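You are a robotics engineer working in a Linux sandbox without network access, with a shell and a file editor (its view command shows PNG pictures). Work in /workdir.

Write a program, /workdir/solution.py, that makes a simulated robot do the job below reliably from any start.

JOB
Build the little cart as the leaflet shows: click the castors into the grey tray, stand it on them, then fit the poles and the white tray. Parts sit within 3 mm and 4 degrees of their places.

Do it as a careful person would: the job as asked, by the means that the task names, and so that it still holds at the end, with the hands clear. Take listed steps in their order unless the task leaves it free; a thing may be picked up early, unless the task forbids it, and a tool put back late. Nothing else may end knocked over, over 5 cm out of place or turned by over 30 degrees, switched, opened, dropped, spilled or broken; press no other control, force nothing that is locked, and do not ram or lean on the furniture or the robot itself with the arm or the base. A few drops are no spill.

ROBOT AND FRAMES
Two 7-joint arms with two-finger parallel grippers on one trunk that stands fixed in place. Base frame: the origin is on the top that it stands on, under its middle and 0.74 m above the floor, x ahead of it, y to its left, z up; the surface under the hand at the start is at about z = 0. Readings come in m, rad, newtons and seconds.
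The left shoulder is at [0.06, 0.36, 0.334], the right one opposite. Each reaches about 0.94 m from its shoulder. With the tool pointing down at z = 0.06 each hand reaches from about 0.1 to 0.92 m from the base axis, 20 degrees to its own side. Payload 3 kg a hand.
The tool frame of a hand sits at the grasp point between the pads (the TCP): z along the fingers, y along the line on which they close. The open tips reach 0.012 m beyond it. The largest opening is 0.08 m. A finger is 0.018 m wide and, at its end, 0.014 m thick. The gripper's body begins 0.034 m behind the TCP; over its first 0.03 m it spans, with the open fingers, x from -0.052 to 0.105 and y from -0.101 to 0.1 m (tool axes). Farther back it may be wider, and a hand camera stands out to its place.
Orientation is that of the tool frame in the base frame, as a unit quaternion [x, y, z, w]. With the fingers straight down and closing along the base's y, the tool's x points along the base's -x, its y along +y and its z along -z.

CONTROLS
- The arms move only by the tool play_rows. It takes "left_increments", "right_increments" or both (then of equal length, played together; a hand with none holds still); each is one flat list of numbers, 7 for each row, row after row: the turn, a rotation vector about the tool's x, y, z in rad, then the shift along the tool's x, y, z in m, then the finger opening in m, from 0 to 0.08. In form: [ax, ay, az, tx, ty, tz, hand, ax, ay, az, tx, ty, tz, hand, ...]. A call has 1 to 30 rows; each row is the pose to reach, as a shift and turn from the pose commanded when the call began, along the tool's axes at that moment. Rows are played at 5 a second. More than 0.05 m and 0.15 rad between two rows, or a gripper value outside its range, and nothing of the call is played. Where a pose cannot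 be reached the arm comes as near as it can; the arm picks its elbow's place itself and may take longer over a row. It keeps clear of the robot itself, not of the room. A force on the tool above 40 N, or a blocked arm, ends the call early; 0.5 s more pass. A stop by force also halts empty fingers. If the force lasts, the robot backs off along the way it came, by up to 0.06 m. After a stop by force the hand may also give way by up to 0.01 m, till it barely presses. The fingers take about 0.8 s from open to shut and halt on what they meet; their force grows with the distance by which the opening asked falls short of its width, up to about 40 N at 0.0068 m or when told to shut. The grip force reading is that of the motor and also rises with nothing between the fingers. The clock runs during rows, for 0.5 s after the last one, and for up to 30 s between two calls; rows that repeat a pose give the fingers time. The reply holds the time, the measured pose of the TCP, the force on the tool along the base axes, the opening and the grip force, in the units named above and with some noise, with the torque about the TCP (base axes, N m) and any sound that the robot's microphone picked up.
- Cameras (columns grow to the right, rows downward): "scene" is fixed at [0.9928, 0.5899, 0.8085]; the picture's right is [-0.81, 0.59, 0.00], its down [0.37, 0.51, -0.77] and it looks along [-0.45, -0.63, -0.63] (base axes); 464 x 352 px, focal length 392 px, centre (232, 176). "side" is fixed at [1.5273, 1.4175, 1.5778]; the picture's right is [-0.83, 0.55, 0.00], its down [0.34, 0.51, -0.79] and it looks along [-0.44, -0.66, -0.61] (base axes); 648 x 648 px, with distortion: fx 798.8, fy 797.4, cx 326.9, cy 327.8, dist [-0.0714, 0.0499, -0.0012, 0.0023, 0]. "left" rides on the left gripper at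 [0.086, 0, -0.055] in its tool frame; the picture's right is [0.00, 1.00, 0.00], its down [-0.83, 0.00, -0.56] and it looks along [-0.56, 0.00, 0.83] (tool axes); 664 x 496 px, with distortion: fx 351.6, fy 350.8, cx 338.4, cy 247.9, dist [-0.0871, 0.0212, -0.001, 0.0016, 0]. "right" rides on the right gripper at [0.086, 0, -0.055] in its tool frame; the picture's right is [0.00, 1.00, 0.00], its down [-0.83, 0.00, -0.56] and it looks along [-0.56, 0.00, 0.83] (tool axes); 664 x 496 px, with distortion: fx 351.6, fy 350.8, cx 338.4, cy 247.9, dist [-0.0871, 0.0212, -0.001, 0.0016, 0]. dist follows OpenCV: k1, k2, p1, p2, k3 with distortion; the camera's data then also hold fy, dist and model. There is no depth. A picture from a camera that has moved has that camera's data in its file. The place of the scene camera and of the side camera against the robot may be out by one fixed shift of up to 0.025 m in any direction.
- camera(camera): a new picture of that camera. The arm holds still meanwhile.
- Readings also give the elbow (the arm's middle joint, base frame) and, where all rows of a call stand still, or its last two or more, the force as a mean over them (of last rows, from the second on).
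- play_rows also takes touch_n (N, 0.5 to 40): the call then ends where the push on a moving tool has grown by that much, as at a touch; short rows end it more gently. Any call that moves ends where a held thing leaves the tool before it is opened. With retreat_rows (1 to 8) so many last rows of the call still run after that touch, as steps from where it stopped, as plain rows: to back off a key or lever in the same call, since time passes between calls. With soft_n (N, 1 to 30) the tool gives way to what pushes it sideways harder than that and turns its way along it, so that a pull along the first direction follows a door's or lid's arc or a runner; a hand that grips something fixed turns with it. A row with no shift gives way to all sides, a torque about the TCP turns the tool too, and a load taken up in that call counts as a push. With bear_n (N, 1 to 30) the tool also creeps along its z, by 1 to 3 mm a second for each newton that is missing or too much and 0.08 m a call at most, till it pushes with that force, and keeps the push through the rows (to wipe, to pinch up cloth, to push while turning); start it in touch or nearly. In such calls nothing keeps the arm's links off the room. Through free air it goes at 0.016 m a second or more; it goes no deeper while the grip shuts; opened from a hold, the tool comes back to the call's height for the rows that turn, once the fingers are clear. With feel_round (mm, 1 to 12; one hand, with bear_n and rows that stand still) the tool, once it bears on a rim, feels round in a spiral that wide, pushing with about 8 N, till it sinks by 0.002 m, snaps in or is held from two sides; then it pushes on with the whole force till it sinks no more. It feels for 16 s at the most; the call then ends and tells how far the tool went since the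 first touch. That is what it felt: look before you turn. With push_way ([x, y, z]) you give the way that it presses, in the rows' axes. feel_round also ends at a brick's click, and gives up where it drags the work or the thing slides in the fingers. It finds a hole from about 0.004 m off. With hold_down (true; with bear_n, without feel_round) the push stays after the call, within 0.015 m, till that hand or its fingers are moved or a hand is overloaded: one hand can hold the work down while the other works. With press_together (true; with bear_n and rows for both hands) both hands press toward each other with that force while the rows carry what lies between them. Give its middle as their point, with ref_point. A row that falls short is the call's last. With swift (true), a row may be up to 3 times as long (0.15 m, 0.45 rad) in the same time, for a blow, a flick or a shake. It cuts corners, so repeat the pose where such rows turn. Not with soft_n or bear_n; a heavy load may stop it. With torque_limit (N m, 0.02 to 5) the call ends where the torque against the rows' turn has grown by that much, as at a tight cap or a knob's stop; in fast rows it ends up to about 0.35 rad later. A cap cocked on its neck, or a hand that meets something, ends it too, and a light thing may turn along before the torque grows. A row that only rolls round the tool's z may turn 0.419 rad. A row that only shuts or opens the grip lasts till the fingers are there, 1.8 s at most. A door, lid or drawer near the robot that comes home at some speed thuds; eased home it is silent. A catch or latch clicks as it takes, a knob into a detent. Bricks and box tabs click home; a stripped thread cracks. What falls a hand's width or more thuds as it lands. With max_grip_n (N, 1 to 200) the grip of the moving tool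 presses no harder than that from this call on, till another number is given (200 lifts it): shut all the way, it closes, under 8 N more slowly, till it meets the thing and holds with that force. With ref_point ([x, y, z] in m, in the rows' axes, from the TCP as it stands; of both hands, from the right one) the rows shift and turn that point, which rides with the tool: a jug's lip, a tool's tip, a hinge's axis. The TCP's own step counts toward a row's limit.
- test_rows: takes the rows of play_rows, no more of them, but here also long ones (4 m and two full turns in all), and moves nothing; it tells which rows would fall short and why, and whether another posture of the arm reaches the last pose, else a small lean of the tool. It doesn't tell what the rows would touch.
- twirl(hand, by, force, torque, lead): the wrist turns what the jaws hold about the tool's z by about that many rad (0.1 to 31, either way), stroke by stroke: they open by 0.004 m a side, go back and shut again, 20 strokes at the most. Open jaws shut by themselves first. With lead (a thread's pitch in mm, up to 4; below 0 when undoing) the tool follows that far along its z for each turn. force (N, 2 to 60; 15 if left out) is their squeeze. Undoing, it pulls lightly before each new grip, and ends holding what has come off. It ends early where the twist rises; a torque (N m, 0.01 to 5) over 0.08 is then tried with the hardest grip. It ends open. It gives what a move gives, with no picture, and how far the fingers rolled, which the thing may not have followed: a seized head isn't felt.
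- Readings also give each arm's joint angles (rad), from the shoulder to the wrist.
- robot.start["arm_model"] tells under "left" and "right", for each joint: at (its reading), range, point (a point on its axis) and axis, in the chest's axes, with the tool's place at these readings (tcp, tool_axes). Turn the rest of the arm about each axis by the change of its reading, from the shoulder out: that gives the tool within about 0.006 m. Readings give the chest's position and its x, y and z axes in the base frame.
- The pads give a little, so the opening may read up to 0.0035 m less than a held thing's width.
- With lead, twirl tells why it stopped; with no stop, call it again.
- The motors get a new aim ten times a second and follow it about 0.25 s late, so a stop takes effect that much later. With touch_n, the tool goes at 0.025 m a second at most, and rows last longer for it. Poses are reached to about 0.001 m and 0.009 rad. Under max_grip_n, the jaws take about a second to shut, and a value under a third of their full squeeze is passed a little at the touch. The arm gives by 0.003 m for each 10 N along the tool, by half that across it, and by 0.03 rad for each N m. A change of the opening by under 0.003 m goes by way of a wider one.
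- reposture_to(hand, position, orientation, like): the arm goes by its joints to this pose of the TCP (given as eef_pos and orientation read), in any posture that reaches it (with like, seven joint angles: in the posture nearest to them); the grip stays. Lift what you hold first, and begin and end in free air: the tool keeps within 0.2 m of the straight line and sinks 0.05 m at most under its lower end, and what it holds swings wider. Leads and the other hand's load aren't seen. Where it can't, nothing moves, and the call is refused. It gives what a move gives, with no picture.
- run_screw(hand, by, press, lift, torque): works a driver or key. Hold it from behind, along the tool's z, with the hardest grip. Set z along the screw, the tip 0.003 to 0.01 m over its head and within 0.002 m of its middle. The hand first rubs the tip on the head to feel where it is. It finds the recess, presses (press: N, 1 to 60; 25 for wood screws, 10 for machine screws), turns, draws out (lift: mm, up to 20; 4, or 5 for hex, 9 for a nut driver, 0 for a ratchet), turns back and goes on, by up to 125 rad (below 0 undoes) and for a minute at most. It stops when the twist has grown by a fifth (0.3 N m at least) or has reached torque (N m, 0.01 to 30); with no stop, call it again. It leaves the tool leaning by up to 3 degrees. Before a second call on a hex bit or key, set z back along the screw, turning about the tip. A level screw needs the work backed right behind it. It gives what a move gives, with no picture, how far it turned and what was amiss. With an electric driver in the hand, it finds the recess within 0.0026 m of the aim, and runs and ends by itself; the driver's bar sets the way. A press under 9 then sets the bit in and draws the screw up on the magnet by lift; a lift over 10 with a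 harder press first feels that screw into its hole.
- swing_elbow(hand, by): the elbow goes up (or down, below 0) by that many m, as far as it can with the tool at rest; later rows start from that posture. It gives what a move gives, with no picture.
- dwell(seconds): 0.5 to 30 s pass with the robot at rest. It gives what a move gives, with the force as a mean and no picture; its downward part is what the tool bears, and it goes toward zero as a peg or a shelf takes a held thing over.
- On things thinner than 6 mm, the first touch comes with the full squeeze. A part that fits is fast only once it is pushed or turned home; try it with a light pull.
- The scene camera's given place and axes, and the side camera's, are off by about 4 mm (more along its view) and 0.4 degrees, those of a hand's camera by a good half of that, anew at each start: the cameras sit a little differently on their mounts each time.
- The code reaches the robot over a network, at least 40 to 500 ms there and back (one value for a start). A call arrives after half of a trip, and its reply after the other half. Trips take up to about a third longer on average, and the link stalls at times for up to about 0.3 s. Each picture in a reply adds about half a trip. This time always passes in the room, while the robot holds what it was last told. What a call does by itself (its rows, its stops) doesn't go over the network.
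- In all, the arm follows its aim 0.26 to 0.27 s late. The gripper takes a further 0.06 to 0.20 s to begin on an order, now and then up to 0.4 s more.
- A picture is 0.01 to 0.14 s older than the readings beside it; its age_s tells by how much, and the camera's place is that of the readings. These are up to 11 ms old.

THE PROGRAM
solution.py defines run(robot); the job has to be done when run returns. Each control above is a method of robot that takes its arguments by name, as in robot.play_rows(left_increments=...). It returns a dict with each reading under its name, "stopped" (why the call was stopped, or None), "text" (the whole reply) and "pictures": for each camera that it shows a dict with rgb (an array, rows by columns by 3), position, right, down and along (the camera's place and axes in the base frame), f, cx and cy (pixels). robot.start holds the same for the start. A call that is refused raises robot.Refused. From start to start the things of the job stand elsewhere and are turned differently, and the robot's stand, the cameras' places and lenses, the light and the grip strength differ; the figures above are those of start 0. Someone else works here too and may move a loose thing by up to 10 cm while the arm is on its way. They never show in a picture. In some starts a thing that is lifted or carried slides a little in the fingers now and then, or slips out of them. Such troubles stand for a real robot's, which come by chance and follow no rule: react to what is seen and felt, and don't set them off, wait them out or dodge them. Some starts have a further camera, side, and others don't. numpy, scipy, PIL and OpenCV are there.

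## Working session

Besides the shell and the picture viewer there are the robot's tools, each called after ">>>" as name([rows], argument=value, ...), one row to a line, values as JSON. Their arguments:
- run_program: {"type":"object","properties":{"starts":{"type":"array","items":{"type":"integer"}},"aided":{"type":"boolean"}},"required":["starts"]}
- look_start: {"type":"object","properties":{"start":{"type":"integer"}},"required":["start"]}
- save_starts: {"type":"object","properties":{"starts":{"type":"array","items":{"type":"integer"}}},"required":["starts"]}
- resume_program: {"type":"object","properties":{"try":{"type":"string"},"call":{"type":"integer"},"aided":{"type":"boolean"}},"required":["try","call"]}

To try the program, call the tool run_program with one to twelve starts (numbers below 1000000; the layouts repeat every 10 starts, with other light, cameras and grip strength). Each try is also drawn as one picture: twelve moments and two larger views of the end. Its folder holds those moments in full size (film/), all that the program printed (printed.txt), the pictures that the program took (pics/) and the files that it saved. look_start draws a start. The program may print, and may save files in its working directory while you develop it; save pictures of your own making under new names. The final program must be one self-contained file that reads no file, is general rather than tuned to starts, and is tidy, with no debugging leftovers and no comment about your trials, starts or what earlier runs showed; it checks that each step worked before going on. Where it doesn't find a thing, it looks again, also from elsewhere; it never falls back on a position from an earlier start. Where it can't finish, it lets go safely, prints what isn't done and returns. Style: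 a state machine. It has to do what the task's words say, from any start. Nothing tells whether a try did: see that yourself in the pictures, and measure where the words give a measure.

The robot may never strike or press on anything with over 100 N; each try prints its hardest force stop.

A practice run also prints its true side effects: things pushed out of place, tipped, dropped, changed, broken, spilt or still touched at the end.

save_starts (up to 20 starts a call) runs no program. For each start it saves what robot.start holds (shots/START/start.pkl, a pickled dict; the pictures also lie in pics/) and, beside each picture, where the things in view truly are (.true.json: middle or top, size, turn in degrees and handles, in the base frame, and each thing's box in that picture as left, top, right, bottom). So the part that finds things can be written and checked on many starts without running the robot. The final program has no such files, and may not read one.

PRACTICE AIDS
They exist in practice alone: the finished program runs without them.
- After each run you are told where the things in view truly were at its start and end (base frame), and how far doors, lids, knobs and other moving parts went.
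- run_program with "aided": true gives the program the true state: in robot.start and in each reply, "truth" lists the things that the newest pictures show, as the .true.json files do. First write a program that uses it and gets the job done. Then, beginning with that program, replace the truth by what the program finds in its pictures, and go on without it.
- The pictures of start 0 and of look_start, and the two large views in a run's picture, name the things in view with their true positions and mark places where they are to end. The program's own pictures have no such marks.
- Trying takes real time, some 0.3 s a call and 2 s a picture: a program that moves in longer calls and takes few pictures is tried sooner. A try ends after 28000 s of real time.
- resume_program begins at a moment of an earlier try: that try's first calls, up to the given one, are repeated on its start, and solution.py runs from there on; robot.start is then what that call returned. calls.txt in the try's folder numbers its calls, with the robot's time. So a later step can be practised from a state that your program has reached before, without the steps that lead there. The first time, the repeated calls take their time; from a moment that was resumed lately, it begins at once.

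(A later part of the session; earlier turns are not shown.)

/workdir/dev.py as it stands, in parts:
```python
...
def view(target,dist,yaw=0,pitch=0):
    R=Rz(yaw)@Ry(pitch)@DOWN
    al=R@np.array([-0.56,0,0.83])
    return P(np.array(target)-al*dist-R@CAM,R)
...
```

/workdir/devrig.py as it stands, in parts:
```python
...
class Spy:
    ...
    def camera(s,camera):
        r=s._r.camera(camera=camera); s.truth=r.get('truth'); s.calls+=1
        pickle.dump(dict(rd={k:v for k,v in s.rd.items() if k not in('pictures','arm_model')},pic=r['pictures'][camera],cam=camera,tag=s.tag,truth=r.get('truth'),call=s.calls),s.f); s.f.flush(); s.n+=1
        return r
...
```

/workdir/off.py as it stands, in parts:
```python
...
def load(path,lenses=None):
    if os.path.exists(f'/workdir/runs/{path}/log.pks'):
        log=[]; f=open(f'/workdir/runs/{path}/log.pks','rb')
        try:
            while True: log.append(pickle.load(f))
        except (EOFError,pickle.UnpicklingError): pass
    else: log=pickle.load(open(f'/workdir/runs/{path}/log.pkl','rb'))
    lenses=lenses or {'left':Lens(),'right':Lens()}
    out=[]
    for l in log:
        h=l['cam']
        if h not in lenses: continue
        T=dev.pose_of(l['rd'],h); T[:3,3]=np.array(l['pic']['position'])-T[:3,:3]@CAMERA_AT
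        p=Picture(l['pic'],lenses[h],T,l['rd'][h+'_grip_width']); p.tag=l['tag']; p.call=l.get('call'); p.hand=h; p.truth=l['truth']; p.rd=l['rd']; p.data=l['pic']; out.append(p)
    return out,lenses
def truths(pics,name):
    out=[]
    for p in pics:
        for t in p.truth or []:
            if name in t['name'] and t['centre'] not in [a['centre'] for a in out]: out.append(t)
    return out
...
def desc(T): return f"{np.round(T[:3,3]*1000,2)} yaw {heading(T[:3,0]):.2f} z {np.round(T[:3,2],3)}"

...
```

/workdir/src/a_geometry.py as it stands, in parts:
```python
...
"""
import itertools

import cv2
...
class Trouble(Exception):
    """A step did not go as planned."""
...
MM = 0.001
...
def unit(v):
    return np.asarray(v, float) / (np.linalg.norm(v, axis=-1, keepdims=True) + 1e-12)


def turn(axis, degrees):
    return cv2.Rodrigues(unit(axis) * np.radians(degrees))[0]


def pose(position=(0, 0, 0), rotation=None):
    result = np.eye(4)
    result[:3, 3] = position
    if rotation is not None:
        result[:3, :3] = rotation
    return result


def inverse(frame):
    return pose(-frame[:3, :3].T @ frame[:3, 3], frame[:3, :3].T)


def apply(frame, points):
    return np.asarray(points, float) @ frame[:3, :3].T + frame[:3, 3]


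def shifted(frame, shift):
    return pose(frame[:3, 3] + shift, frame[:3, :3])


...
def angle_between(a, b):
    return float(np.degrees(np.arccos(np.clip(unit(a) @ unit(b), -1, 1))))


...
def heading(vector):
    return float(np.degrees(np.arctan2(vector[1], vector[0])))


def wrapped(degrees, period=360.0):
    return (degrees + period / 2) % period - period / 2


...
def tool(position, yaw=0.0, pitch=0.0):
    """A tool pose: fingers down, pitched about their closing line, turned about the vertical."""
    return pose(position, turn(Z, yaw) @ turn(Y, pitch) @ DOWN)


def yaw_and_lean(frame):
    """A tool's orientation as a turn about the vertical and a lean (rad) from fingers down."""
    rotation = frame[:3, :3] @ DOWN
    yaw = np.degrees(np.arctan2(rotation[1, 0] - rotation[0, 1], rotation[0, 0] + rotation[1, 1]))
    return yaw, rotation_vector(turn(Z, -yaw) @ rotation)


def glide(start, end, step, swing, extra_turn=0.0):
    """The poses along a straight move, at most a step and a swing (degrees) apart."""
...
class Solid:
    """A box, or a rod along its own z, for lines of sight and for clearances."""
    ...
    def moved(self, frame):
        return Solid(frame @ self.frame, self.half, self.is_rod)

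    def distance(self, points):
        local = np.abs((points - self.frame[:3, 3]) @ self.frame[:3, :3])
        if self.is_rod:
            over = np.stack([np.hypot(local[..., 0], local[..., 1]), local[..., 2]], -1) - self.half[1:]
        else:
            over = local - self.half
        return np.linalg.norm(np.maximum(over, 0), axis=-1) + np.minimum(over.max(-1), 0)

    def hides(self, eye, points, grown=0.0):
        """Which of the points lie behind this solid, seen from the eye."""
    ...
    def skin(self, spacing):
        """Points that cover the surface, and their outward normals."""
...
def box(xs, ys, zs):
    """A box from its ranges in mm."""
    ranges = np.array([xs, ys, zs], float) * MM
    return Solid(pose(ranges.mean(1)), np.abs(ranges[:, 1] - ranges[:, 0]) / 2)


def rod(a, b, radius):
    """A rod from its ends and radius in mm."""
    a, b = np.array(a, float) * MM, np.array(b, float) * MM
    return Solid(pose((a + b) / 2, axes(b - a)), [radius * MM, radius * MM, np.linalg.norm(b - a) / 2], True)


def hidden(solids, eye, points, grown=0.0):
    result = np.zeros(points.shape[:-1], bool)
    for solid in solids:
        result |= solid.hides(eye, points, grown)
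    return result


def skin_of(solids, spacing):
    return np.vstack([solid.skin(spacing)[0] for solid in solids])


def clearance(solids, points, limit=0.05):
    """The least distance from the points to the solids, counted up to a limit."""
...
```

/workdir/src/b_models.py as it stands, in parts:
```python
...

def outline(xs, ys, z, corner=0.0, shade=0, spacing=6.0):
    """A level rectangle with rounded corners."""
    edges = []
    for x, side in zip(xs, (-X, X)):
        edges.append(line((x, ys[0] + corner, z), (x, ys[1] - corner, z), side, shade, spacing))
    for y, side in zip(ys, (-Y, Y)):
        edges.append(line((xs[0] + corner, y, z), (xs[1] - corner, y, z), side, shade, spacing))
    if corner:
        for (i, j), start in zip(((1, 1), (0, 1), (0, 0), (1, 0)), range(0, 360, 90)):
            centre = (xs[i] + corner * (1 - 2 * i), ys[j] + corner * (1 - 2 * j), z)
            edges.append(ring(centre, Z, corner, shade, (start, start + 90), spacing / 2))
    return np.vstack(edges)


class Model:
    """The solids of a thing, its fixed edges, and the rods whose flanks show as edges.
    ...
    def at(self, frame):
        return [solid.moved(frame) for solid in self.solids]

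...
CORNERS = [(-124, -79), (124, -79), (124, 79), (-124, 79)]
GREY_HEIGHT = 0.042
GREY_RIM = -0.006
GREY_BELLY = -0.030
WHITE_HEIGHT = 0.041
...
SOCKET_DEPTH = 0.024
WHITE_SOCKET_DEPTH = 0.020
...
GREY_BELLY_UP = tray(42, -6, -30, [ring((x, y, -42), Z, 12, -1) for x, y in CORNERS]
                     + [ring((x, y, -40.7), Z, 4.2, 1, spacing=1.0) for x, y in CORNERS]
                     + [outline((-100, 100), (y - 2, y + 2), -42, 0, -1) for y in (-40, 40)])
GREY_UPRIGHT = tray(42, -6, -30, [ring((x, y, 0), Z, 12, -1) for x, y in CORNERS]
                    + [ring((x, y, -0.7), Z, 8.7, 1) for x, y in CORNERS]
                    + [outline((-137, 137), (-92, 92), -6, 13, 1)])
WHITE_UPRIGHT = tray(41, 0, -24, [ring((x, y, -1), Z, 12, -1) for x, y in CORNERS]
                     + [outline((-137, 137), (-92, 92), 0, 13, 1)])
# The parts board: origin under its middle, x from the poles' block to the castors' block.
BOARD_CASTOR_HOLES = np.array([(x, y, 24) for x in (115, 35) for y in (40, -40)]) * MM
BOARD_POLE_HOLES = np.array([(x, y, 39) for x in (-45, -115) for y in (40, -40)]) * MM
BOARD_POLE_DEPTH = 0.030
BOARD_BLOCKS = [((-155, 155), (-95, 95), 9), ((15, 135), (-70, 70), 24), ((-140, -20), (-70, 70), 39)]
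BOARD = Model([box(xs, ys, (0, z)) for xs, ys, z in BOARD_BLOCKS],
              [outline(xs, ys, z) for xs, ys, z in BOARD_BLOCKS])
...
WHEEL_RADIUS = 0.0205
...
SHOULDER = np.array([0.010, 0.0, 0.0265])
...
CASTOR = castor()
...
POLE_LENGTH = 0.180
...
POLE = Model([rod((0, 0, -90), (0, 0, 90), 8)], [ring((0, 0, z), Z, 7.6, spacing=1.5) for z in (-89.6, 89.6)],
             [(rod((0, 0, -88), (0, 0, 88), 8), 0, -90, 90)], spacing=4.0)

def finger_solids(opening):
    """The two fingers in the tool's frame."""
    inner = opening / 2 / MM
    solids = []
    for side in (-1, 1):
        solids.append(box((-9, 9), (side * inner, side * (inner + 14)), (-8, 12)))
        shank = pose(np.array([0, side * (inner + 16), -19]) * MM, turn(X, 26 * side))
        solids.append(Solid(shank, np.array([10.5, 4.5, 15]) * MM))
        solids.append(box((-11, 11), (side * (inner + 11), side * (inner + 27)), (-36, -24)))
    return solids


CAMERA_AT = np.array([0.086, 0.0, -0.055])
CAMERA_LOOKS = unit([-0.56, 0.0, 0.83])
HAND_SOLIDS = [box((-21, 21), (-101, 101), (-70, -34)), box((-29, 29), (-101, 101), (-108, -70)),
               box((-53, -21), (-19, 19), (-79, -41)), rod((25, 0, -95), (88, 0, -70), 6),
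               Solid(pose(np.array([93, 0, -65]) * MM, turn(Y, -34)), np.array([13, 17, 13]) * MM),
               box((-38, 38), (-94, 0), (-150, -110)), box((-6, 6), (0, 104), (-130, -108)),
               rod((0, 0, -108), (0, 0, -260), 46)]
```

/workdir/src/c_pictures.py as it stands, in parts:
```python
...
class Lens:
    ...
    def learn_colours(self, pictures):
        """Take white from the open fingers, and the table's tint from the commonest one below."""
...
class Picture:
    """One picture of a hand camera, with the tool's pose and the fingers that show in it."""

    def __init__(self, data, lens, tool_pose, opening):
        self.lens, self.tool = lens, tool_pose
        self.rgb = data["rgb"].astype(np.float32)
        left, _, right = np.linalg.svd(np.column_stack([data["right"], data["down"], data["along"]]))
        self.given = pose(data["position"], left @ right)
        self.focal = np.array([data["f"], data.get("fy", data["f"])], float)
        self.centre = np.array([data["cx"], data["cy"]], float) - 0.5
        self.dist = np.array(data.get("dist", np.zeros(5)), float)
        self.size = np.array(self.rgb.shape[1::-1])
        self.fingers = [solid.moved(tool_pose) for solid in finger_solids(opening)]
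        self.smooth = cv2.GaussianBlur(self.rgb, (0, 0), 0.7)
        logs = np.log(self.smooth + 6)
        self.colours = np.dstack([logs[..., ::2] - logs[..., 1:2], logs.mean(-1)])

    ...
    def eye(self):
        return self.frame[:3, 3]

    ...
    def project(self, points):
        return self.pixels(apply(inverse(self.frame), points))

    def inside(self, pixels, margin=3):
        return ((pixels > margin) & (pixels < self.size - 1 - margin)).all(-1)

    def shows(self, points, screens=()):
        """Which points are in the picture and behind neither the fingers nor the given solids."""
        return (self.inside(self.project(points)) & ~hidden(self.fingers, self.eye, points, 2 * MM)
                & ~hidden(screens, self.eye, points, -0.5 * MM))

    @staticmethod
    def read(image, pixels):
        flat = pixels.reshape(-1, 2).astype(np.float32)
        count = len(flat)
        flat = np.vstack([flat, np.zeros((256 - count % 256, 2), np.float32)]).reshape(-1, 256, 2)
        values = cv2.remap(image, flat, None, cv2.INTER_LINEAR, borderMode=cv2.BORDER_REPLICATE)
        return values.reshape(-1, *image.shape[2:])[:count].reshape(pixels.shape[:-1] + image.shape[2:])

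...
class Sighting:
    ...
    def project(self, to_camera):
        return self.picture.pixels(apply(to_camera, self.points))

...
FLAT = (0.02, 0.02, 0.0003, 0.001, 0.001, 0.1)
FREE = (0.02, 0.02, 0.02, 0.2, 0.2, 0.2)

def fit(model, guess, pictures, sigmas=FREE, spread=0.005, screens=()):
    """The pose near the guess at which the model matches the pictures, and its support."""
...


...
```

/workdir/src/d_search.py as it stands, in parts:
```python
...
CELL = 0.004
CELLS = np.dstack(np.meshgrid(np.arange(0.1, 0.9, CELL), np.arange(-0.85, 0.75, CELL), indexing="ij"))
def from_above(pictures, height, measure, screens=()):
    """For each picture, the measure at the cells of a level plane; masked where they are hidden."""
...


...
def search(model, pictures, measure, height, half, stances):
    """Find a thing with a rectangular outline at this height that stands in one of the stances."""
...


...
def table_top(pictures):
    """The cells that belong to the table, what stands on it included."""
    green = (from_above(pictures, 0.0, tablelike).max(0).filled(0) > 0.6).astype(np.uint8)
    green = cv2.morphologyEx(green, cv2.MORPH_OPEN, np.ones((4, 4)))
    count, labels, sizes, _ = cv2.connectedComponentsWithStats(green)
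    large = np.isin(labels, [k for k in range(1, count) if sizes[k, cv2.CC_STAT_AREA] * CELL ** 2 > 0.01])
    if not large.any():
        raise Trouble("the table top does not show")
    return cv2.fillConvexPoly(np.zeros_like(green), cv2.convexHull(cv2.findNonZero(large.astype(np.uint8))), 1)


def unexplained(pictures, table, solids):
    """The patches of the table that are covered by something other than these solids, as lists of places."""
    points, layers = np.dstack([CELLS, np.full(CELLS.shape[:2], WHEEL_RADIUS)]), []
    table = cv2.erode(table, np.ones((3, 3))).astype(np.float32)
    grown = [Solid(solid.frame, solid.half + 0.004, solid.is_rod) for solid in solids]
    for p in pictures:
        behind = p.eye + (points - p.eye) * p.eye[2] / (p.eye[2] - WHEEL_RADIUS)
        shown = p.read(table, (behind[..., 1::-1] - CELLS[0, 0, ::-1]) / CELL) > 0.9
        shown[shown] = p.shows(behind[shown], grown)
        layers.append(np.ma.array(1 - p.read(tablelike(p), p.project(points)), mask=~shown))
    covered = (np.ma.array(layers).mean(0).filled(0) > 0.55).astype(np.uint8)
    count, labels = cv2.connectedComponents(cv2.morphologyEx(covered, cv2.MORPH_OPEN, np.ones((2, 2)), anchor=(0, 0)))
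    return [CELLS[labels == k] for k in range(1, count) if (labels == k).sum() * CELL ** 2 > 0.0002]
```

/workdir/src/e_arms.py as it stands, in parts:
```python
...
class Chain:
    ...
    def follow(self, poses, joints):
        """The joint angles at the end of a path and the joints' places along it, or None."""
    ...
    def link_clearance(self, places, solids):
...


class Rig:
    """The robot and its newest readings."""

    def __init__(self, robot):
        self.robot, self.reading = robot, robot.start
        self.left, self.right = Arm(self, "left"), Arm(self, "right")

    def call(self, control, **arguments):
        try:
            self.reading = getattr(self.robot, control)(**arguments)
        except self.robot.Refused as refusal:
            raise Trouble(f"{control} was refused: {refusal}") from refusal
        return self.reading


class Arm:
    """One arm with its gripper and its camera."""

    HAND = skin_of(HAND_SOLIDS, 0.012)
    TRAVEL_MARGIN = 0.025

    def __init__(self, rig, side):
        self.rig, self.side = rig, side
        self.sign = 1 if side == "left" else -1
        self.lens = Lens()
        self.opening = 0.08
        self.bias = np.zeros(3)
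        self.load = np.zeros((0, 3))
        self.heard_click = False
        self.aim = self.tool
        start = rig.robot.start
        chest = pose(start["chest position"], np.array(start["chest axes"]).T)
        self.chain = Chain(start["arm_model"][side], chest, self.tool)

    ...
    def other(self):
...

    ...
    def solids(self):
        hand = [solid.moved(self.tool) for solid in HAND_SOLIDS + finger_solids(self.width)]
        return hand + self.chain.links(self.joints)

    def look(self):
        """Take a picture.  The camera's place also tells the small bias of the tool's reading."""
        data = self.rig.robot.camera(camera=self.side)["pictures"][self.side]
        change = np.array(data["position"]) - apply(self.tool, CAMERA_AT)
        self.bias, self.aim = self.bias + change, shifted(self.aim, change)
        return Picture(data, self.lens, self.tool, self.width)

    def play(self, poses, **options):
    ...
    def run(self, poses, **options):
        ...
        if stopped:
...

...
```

View /workdir/v/a.png

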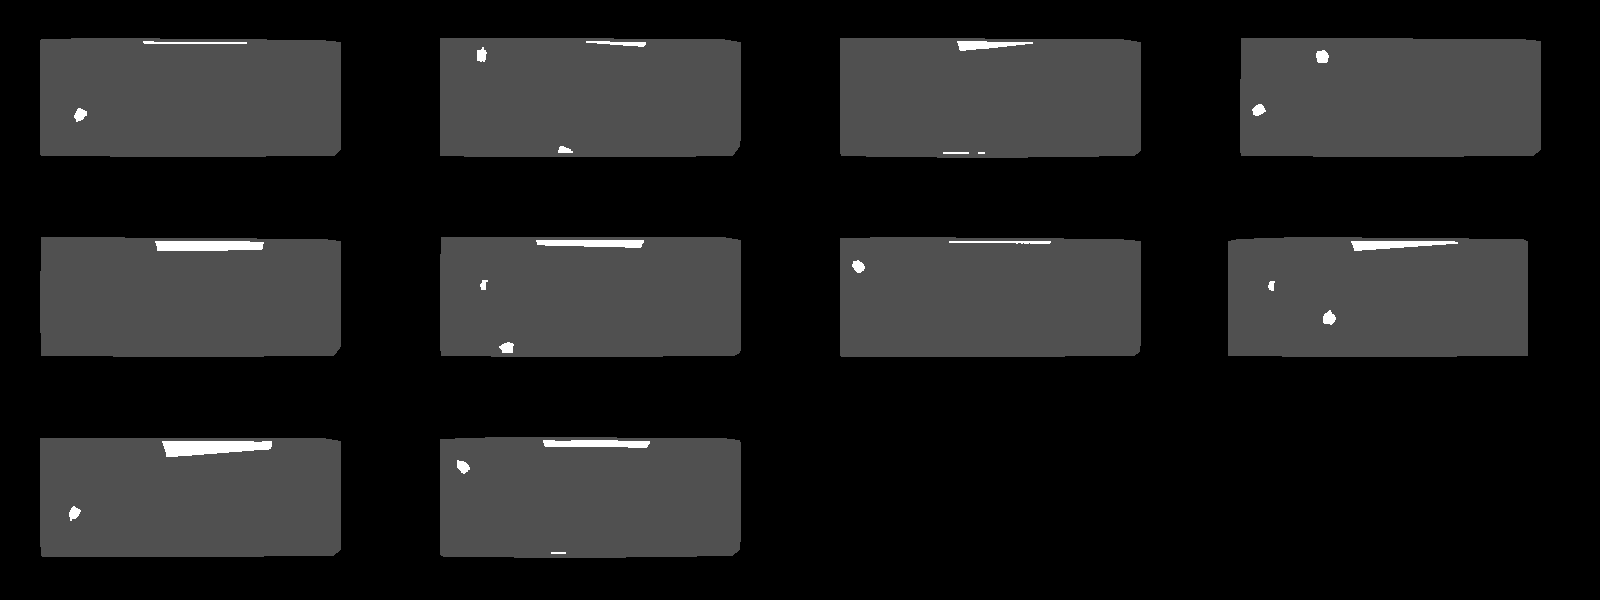

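```bash
cd /workdir; python - <<'E'
s=open('src/d_search.py').read()
s=s.replace("from_above(pictures, 0.0, tablelike).max(0).filled(0) > 0.6","from_above(pictures, 0.0, tablelike).mean(0).filled(0) > 0.6")
s=s.replace("table = cv2.erode(table, np.ones((3, 3)))","table = cv2.erode(table, np.ones((5, 5)))")
s=s.replace("cv2.MORPH_OPEN, np.ones((2, 2)), anchor=(0, 0))","cv2.MORPH_OPEN, np.ones((3, 3)))")
open('src/d_search.py','w').write(s)

s=open('src/c_pictures.py').read()
s=s.replace('''    """One picture of a hand camera, with the tool's pose and the fingers that show in it."""

    def __init__(self, data, lens, tool_pose, opening):
        self.lens, self.tool = lens, tool_pose
''','''    """One picture of a hand camera, with the solids of the robot and of the hand's load that block its view."""

    def __init__(self, data, lens, tool_pose, robot=(), load=()):
        self.lens, self.tool, self.robot, self.load = lens, tool_pose, robot, load
''')
s=s.replace('''        self.fingers = [solid.moved(tool_pose) for solid in finger_solids(opening)]
''','')
s=s.replace('''        """Which points are in the picture and behind neither the fingers nor the given solids."""
        return (self.inside(self.project(points)) & ~hidden(self.fingers, self.eye, points, 2 * MM)
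                & ~hidden(screens, self.eye, points, -0.5 * MM))
''','''        """Which points are in the picture and behind neither the robot, its load nor the given solids."""
        shown = self.inside(self.project(points))
        for solids, grown in ((self.robot, 2 * MM), (self.load, MM), (screens, -0.5 * MM)):
            shown[shown] = ~hidden(solids, self.eye, points[shown], grown)
        return shown

    def of_the_load(self):
        """The same picture, for a look at what the hand holds."""
        twin = copy.copy(self)
        twin.load = ()
        return twin
''')
open('src/c_pictures.py','w').write(s)

s=open('src/a_geometry.py').read()
s=s.replace('import itertools\n','import copy\nimport itertools\nfrom collections import namedtuple\n')
s=s.replace('''def hidden(solids, eye, points, grown=0.0):
    result = np.zeros(points.shape[:-1], bool)
    for solid in solids:
        result |= solid.hides(eye, points, grown)
    return result
''','''def hidden(solids, eye, points, grown=0.0):
    """Which of the points lie behind one of the solids, seen from the eye."""
    result, sights = np.zeros(len(points), bool), unit(points - eye)
    for solid in solids:
        centre = solid.frame[:3, 3] - eye
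        beside = centre @ centre - np.linalg.norm(solid.half + abs(grown)) ** 2
        near = np.flatnonzero(sights @ centre > (np.sqrt(beside) if beside > 0 else -np.inf))
        if len(near):
            result[near] |= solid.hides(eye, points[near], grown)
    return result
''')
s=s.replace('''def yaw_and_lean''','''def tilt(frame):
    """How far a tool leans from fingers down."""
    return angle_between(frame[:3, 2], -Z)


def yaw_and_lean''')
open('src/a_geometry.py','w').write(s)

s=open('src/b_models.py').read()
s=s.replace('''HAND_SOLIDS =''','''HAND_SOLIDS =''')
open('src/b_models.py','w').write(s)

s=open('src/e_arms.py').read()
s=s.replace('''        self.load = np.zeros((0, 3))
''','''        self.load = []
''')
s=s.replace('''    """One arm with its gripper and its camera."""
''','''    """One arm with its gripper and its camera.  Its load is a list of solids in the tool's frame."""
''')
s=s.replace('''        hand = [solid.moved(self.tool) for solid in HAND_SOLIDS + finger_solids(self.width)]
''','''        hand = [solid.moved(self.tool) for solid in HAND_SOLIDS + finger_solids(self.width) + self.load]
''')
s=s.replace('''        return Picture(data, self.lens, self.tool, self.width)
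''','''        fingers, load = ([solid.moved(self.tool) for solid in part] for part in (finger_solids(self.width), self.load))
        return Picture(data, self.lens, self.tool, fingers + self.other.solids, load)
''')
a=s.index('    def outline(')
s=s[:a]+'''    def route(self, start, joints, target, points, solids, then=()):
        """The lowest clear path for these points of the tool, after which the further poses are reached.

        Returns the path and the joint angles after the further poses, or None.
        """
        solids = solids + self.other.solids

        def room(poses):
            return clearance(solids, np.array([apply(frame, points) for frame in poses]))

        end_margin = min(0.008, room([start]), room([target])) - 0.002
        spin = wrapped(yaw_and_lean(target)[0] - yaw_and_lean(start)[0])
        for extra_turn in (0.0, -360.0 * np.sign(spin)):
            for height in np.arange(max(start[2, 3], target[2, 3]), 0.56, 0.025):
                lifted, above = (shifted(end, (height - end[2, 3]) * Z) for end in (start, target))
                if room(glide(lifted, above, 0.02, 5, extra_turn)) < self.TRAVEL_MARGIN:
                    continue
                if room(glide(start, lifted, 0.02, 5) + glide(above, target, 0.02, 5)) < end_margin:
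                    break
                path = (glide(start, lifted, 0.03, 7) + glide(lifted, above, 0.035, 7, extra_turn)
                        + glide(above, target, 0.012, 7))
                followed = self.chain.follow(path + list(then), joints)
                if followed is None:
                    break
                if self.chain.link_clearance(followed[1], solids) > 0.005:
                    return path, followed[0]
        return None

    def try_travel(self, target, solids, then=()):
        """Go to the target if there is a clear way; tells whether there was."""
        points = hand_points(max(self.opening, self.width), self.load)
        route = self.route(self.aim, self.joints, target, points, solids, then)
        if route:
            self.run(route[0])
        return bool(route)

    def travel(self, target, solids, then=()):
        if not self.try_travel(target, solids, then):
            raise Trouble(f"the {self.side} arm has no clear way")

    def raise_elbow(self):
        self.rig.call("swing_elbow", hand=self.side, by=0.3)


'''
s=s.replace('''    HAND = skin_of(HAND_SOLIDS, 0.012)
''','')
s=s.replace('''class Rig:''','''HAND_SKIN = skin_of(HAND_SOLIDS, 0.012)


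def hand_points(opening, load=()):
    """Points on the hand, its fingers and its load, in the tool's frame."""
    return np.vstack([HAND_SKIN, skin_of(finger_solids(opening), 0.006)] + [solid.skin(0.014)[0] for solid in load])


def camera_pose(position, yaw, pitch):
    """The tool pose that puts the hand's camera at this position."""
    frame = tool(position, yaw, pitch)
    return shifted(frame, -frame[:3, :3] @ CAMERA_AT)


class Rig:''')
open('src/e_arms.py','w').write(s)

s=open('off.py').read()
s=s.replace("p=Picture(l['pic'],lenses[h],T,l['rd'][h+'_grip_width'])","p=Picture(l['pic'],lenses[h],T,[q.moved(T) for q in finger_solids(l['rd'][h+'_grip_width'])])")
open('off.py','w').write(s)
E
cat > src/f_scene.py <<'E'
# ------------------------------------------------------------------------------- scene

SURE = 0.5
HALF_TURN = pose(rotation=turn(Z, 180))
BELLY_UP = pose(rotation=turn(X, 180))
CART_HEIGHT = 0.089
TOP_ABOVE_CART = POLE_LENGTH - SOCKET_DEPTH - WHITE_SOCKET_DEPTH + WHITE_HEIGHT
TRAY_HALF = (0.140, 0.095)
TABLE = box((-1000, 2000), (-2000, 2000), (-1000, 0))
STRAY = Model([rod((0, 0, -21), (0, 0, 32), 36)], [np.zeros((0, 10))])


class Thing:
    """A thing of the job.  It may ride on a carrier: another thing, or an arm."""

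    def __init__(self, kind, model, frame=np.eye(4), carrier=None):
        self.kind, self.model = kind, model
        self.put(frame, carrier)

    def put(self, frame, carrier):
        self.carrier = carrier
        self.local = inverse(self.base) @ frame

    @property
    def base(self):
        if self.carrier is None:
            return np.eye(4)
        return self.carrier.tool if isinstance(self.carrier, Arm) else self.carrier.frame

    @property
    def frame(self):
        return self.base @ self.local

    @property
    def centre(self):
        return self.frame[:3, 3]

    @property
    def solids(self):
        return self.model.at(self.frame)

    @property
    def holder(self):
        """The arm that bears it, or None."""
        return self.carrier.holder if isinstance(self.carrier, Thing) else self.carrier


def leaflet_wedge(patch):
    """The leaflet as a slab that leans back from the front edge of its patch on the table."""
    corners = cv2.approxPolyDP(cv2.convexHull(patch.astype(np.float32)), 0.006, True)[:, 0]
    sides = [(a, b) for a, b in zip(corners, np.roll(corners, 1, 0))]
    a, b = max(sides, key=lambda side: abs(side[0][1] - side[1][1]) + 3 * (side[0][0] + side[1][0]))
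    yaw = np.clip(wrapped(heading(b - a) - 90, 180), -30, 30)
    local = patch @ turn(Z, yaw)[:2, :2]
    low, high = local.min(0), local.max(0)
    foot = pose(rotation=turn(Z, yaw)) @ pose([high[0], (low[1] + high[1]) / 2, 0], turn(Y, -24))
    return Solid(foot @ pose([-0.1, 0, 0.15]), [0.1, max((high[1] - low[1]) / 2, 0.21) + 0.01, 0.15])


class Scene:
    """What is known of the table and of the things on it."""

    def __init__(self):
        self.grey = Thing("grey tray", GREY_BELLY_UP, pose(rotation=turn(Z, 90)) @ BELLY_UP)
        self.white = Thing("white tray", WHITE_UPRIGHT)
        self.board = Thing("board", BOARD)
        self.things, self.table = [], None
        self.room = [TABLE, box((0, 800), (-800, 600), (-1000, 200)), box((0, 330), (-400, 300), (-1000, 280))]

    def on(self, carrier, kind=None):
        return [thing for thing in self.things if thing.carrier is carrier and kind in (None, thing.kind)]

    def whole(self, thing):
        """The solids of a thing and of all that rides on it."""
        return thing.solids + [solid for rider in self.on(thing) for solid in self.whole(rider)]

    def screens(self, *left_out):
        return [solid for thing in self.things if not thing.holder and thing not in left_out for solid in thing.solids]

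    def obstacles(self, *left_out):
        return self.room + self.screens(*left_out)

    @property
    def upright(self):
        return self.grey.model is GREY_UPRIGHT

    def confirm(self, thing, pictures, sigmas=FLAT, spreads=(0.004, 0.012)):
        """Fit a thing near its known pose and keep the result, if the pictures bear it out."""
        screens = self.screens(thing) + [solid for rider in self.on(thing) if rider.holder for solid in rider.solids]
        best, share = thing.frame, 0.0
        for spread in spreads:
            frame, share_now = fit(thing.model, thing.frame, pictures, sigmas, spread, screens)
            if share_now > share:
                best, share = frame, share_now
            if share > 0.7:
                break
        if share > SURE:
            thing.put(best, thing.carrier)
        return share > SURE

    def update(self, pictures):
        """Take stock from pictures of the whole table.  What is in a hand or clicked in is kept."""
        self.things = [thing for thing in self.things if thing.holder or thing.carrier is self.grey]
        self.table = table_top(pictures)
        self.find_board(pictures)
        self.find_trays(pictures)
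        self.find_the_rest(pictures)

    def find(self, thing, frame, pictures):
        """Enter a tray or the board at this pose, if the pictures bear it out."""
        if thing is not self.board and frame[:3, 0] @ thing.frame[:3, 0] < 0:
            frame = frame @ HALF_TURN
        thing.put(frame, None)
        if not self.confirm(thing, pictures):
            raise Trouble(f"the {thing.kind} is not found")
        self.things = [other for other in self.things if other is not thing] + [thing]

    def find_board(self, pictures):
        self.find(self.board, search(BOARD, pictures, woodlike, 0.009, (0.155, 0.095), (pose(), HALF_TURN))[0], pictures)
        parts = [Thing("pole", POLE, self.board.frame @ seat, self.board) for seat in BOARD_POLE_SEATS]
        parts += [Thing("castor", CASTOR, self.board.frame @ seat, self.board) for seat in BOARD_CASTOR_SEATS]
        self.things += parts
        for part in parts:
            if not self.confirm(part, pictures, IN_A_HOLE, (0.003,)):
                self.things.remove(part)

    def find_trays(self, pictures):
        def best(*choices):
            found = [(search(model, pictures, plasticlike, stance[2, 3] + rim, TRAY_HALF, [stance]), model)
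                     for model, stance, rim in choices]
            (frame, _), model = max(found, key=lambda result: result[0][1])
            return frame, model

        grey, white = self.grey, self.white
        if not white.holder:
            heights = [WHITE_HEIGHT] + [CART_HEIGHT + TOP_ABOVE_CART] * (len(self.on(grey, "pole")) == 4)
            self.find(white, best(*[(WHITE_UPRIGHT, pose(height * Z), 0) for height in heights])[0], pictures)
            if white.centre[2] > CART_HEIGHT:
                grey.put(shifted(white.frame, -TOP_ABOVE_CART * Z), None)
                self.things.append(grey)
                white.put(white.frame, grey)
                return
        if not grey.holder:
            stances = [(GREY_BELLY_UP, BELLY_UP, -GREY_BELLY)]
            if len(self.on(grey, "castor")) == 4:
                stances.append((GREY_UPRIGHT, pose(CART_HEIGHT * Z), GREY_RIM))
            frame, grey.model = best(*stances)
            self.find(grey, frame, pictures)
            for pole in self.on(grey, "pole"):
                if not self.confirm(pole, pictures, IN_A_HOLE, (0.003,)):
                    self.things.remove(pole)

    def find_the_rest(self, pictures):
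        """Enter the wall, the leaflet, and whatever lies loose on the table."""
        seen = CELLS[self.table > 0]
        self.room = [TABLE, box((-1000, 2000), (-2000, seen[:, 1].min() / MM - 5), (0, 2000))]
        for patch in unexplained(pictures, self.table, self.screens()):
            middle, spans = patch.mean(0), np.ptp(patch, axis=0)
            if spans[1] > 0.25 or len(patch) * CELL ** 2 > 0.008:
                self.room.append(leaflet_wedge(patch))
            else:
                self.things.append(Thing("stray", STRAY, pose([*middle, WHEEL_RADIUS])))

    def clear_spots(self, radius, near, left_out=()):
        """Places on the table with this much room round them, the nearest to a point first."""
        inland = cv2.distanceTransform(np.pad(self.table, 1), cv2.DIST_L2, 3)[1:-1, 1:-1] * CELL
        spots = CELLS[::10, ::10][inland[::10, ::10] > max(radius, 0.06)]
        points = np.column_stack([spots, np.full(len(spots), 0.005)])
        room = np.min([solid.distance(points) for solid in self.obstacles(*left_out) if solid is not TABLE], axis=0)
        return sorted(spots[room > radius], key=lambda spot: np.linalg.norm(spot - near[:2]))


E
python - <<'E'
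s=open('/workdir/src/b_models.py').read()
a=s.index('BOARD_CASTOR_HOLES'); b=s.index('BOARD_BLOCKS =')
s=s[:a]+s[b:]
s=s.replace('''def finger_solids''','''# Where the parts sit on the board and in the grey tray, in the frames of these.
BOARD_CASTOR_SEATS = [pose(np.array([x, y, 25]) * MM, turn(X, 180)) @ pose(-SHOULDER) for x in (115, 35) for y in (40, -40)]
BOARD_POLE_SEATS = [pose(np.array([x, y, 99]) * MM) for x in (-45, -115) for y in (40, -40)]
CART_CASTOR_SEATS = [pose([x * MM, y * MM, -GREY_HEIGHT], turn(Z, 90)) @ pose(-SHOULDER) for x, y in CORNERS]
CART_POLE_SEATS = [pose([x * MM, y * MM, POLE_LENGTH / 2 - SOCKET_DEPTH]) for x, y in CORNERS]


def finger_solids''')
open('/workdir/src/b_models.py','w').write(s)
s=open('/workdir/src/c_pictures.py').read()
s=s.replace('''FREE = (''','''IN_A_HOLE = (0.002, 0.002, 0.001, 0.02, 0.02, 0.1)
FREE = (''')
open('/workdir/src/c_pictures.py','w').write(s)
E
cat > t2.py <<'E'
from off import *
cal=pickle.load(open('v/cal.pkl','rb'))
for s in range(10):
    pics,l=load(f'008_start{s}')
    S=[p for p in pics if p.tag=='survey']
    for h in l: l[h].learn_colours([p for p in S if p.hand==h])
    t=time.time(); sc=Scene()
    try: sc.update(S)
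    except Trouble as e: print(e)
    print(s,round(time.time()-t,1),[(th.kind,th.centre[:2].round(3).tolist()) if th.kind not in('pole','castor') else th.kind[0] for th in sc.things],[(desc(q.frame),q.half) for q in sc.room[2:]],[(t['centre'],t['yaw']) for t in truths(pics,'leaf')])
E
python t2.py
```

```text
0 13.7 [('board', [0.508, -0.401]), 'p', 'p', 'p', 'p', 'c', 'c', 'c', ('white tray', [0.486, 0.262]), ('grey tray', [0.457, -0.072]), ('stray', [0.559, -0.524])] [] [([0.175, -0.068, 0.133], 90.0)]
1 12.2 [('board', [0.508, -0.404]), 'p', 'p', 'p', 'p', 'c', 'c', ('white tray', [0.496, 0.301]), ('grey tray', [0.498, -0.093]), ('stray', [0.281, 0.096]), ('stray', [0.321, -0.523]), ('stray', [0.697, -0.191])] [] [([0.17, -0.068, 0.133], 86.0)]
2 14.3 [('board', [0.51, -0.4]), 'p', 'p', 'p', 'p', 'c', 'c', 'c', 'c', ('white tray', [0.567, 0.246]), ('grey tray', [0.483, -0.059]), ('stray', [0.286, -0.119])] [] [([0.181, -0.009, 0.133], 96.0)]
3 14.3 [('board', [0.512, -0.404]), 'p', 'p', 'p', 'p', 'c', 'c', ('white tray', [0.531, 0.266]), ('grey tray', [0.49, -0.087]), ('stray', [0.333, -0.361]), ('stray', [0.545, -0.615])] [] [([0.161, -0.069, 0.133], 89.0)]
4 14.7 [('board', [0.512, -0.402]), 'p', 'p', 'p', 'p', 'c', 'c', 'c', 'c', ('white tray', [0.511, 0.325]), ('grey tray', [0.471, -0.076])] [('[155.05 -11.24  96.36] yaw 0.57 z [-0.407 -0.004  0.914]', array([0.1  , 0.222, 0.15 ]))] [([0.201, -0.009, 0.133], 91.0)]
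5 13.4 [('board', [0.511, -0.402]), 'p', 'p', 'p', 'p', 'c', 'c', ('white tray', [0.573, 0.298]), ('grey tray', [0.463, -0.08]), ('stray', [0.444, -0.512]), ('stray', [0.693, -0.418])] [('[141.64 -81.14  96.36] yaw -2.07 z [-0.406  0.015  0.914]', array([0.1 , 0.22, 0.15]))] [([0.185, -0.087, 0.133], 89.0)]
6 14.0 [('board', [0.509, -0.405]), 'p', 'p', 'p', 'p', 'c', 'c', 'c', ('white tray', [0.447, 0.239]), ('grey tray', [0.502, -0.091]), ('stray', [0.368, -0.614])] [] [([0.17, -0.046, 0.133], 90.0)]
7 13.7 [('board', [0.506, -0.456]), 'p', 'p', 'p', 'p', 'c', 'c', ('white tray', [0.464, 0.212]), ('grey tray', [0.469, -0.127]), ('stray', [0.442, -0.566]), ('stray', [0.573, -0.335])] [('[143.81 -81.21  96.36] yaw 2.86 z [-0.406 -0.02   0.914]', array([0.1 , 0.22, 0.15]))] [([0.188, -0.03, 0.133], 94.0)]
8 15.5 [('board', [0.51, -0.399]), 'p', 'p', 'p', 'p', 'c', 'c', 'c', ('white tray', [0.574, 0.278]), ('grey tray', [0.469, -0.072]), ('stray', [0.551, -0.547])] [('[167.52  15.09  96.36] yaw 3.58 z [-0.406 -0.025  0.914]', array([0.1   , 0.2257, 0.15  ]))] [([0.213, 0.02, 0.133], 94.0)]
9 16.1 [('board', [0.509, -0.408]), 'p', 'p', 'p', 'p', 'c', 'c', 'c', ('white tray', [0.516, 0.247]), ('grey tray', [0.476, -0.079]), ('stray', [0.368, -0.6])] [('[140.79 -64.64  96.36] yaw -0.55 z [-0.407  0.004  0.914]', array([0.1 , 0.22, 0.15]))] [([0.186, -0.062, 0.133], 90.0)]
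```

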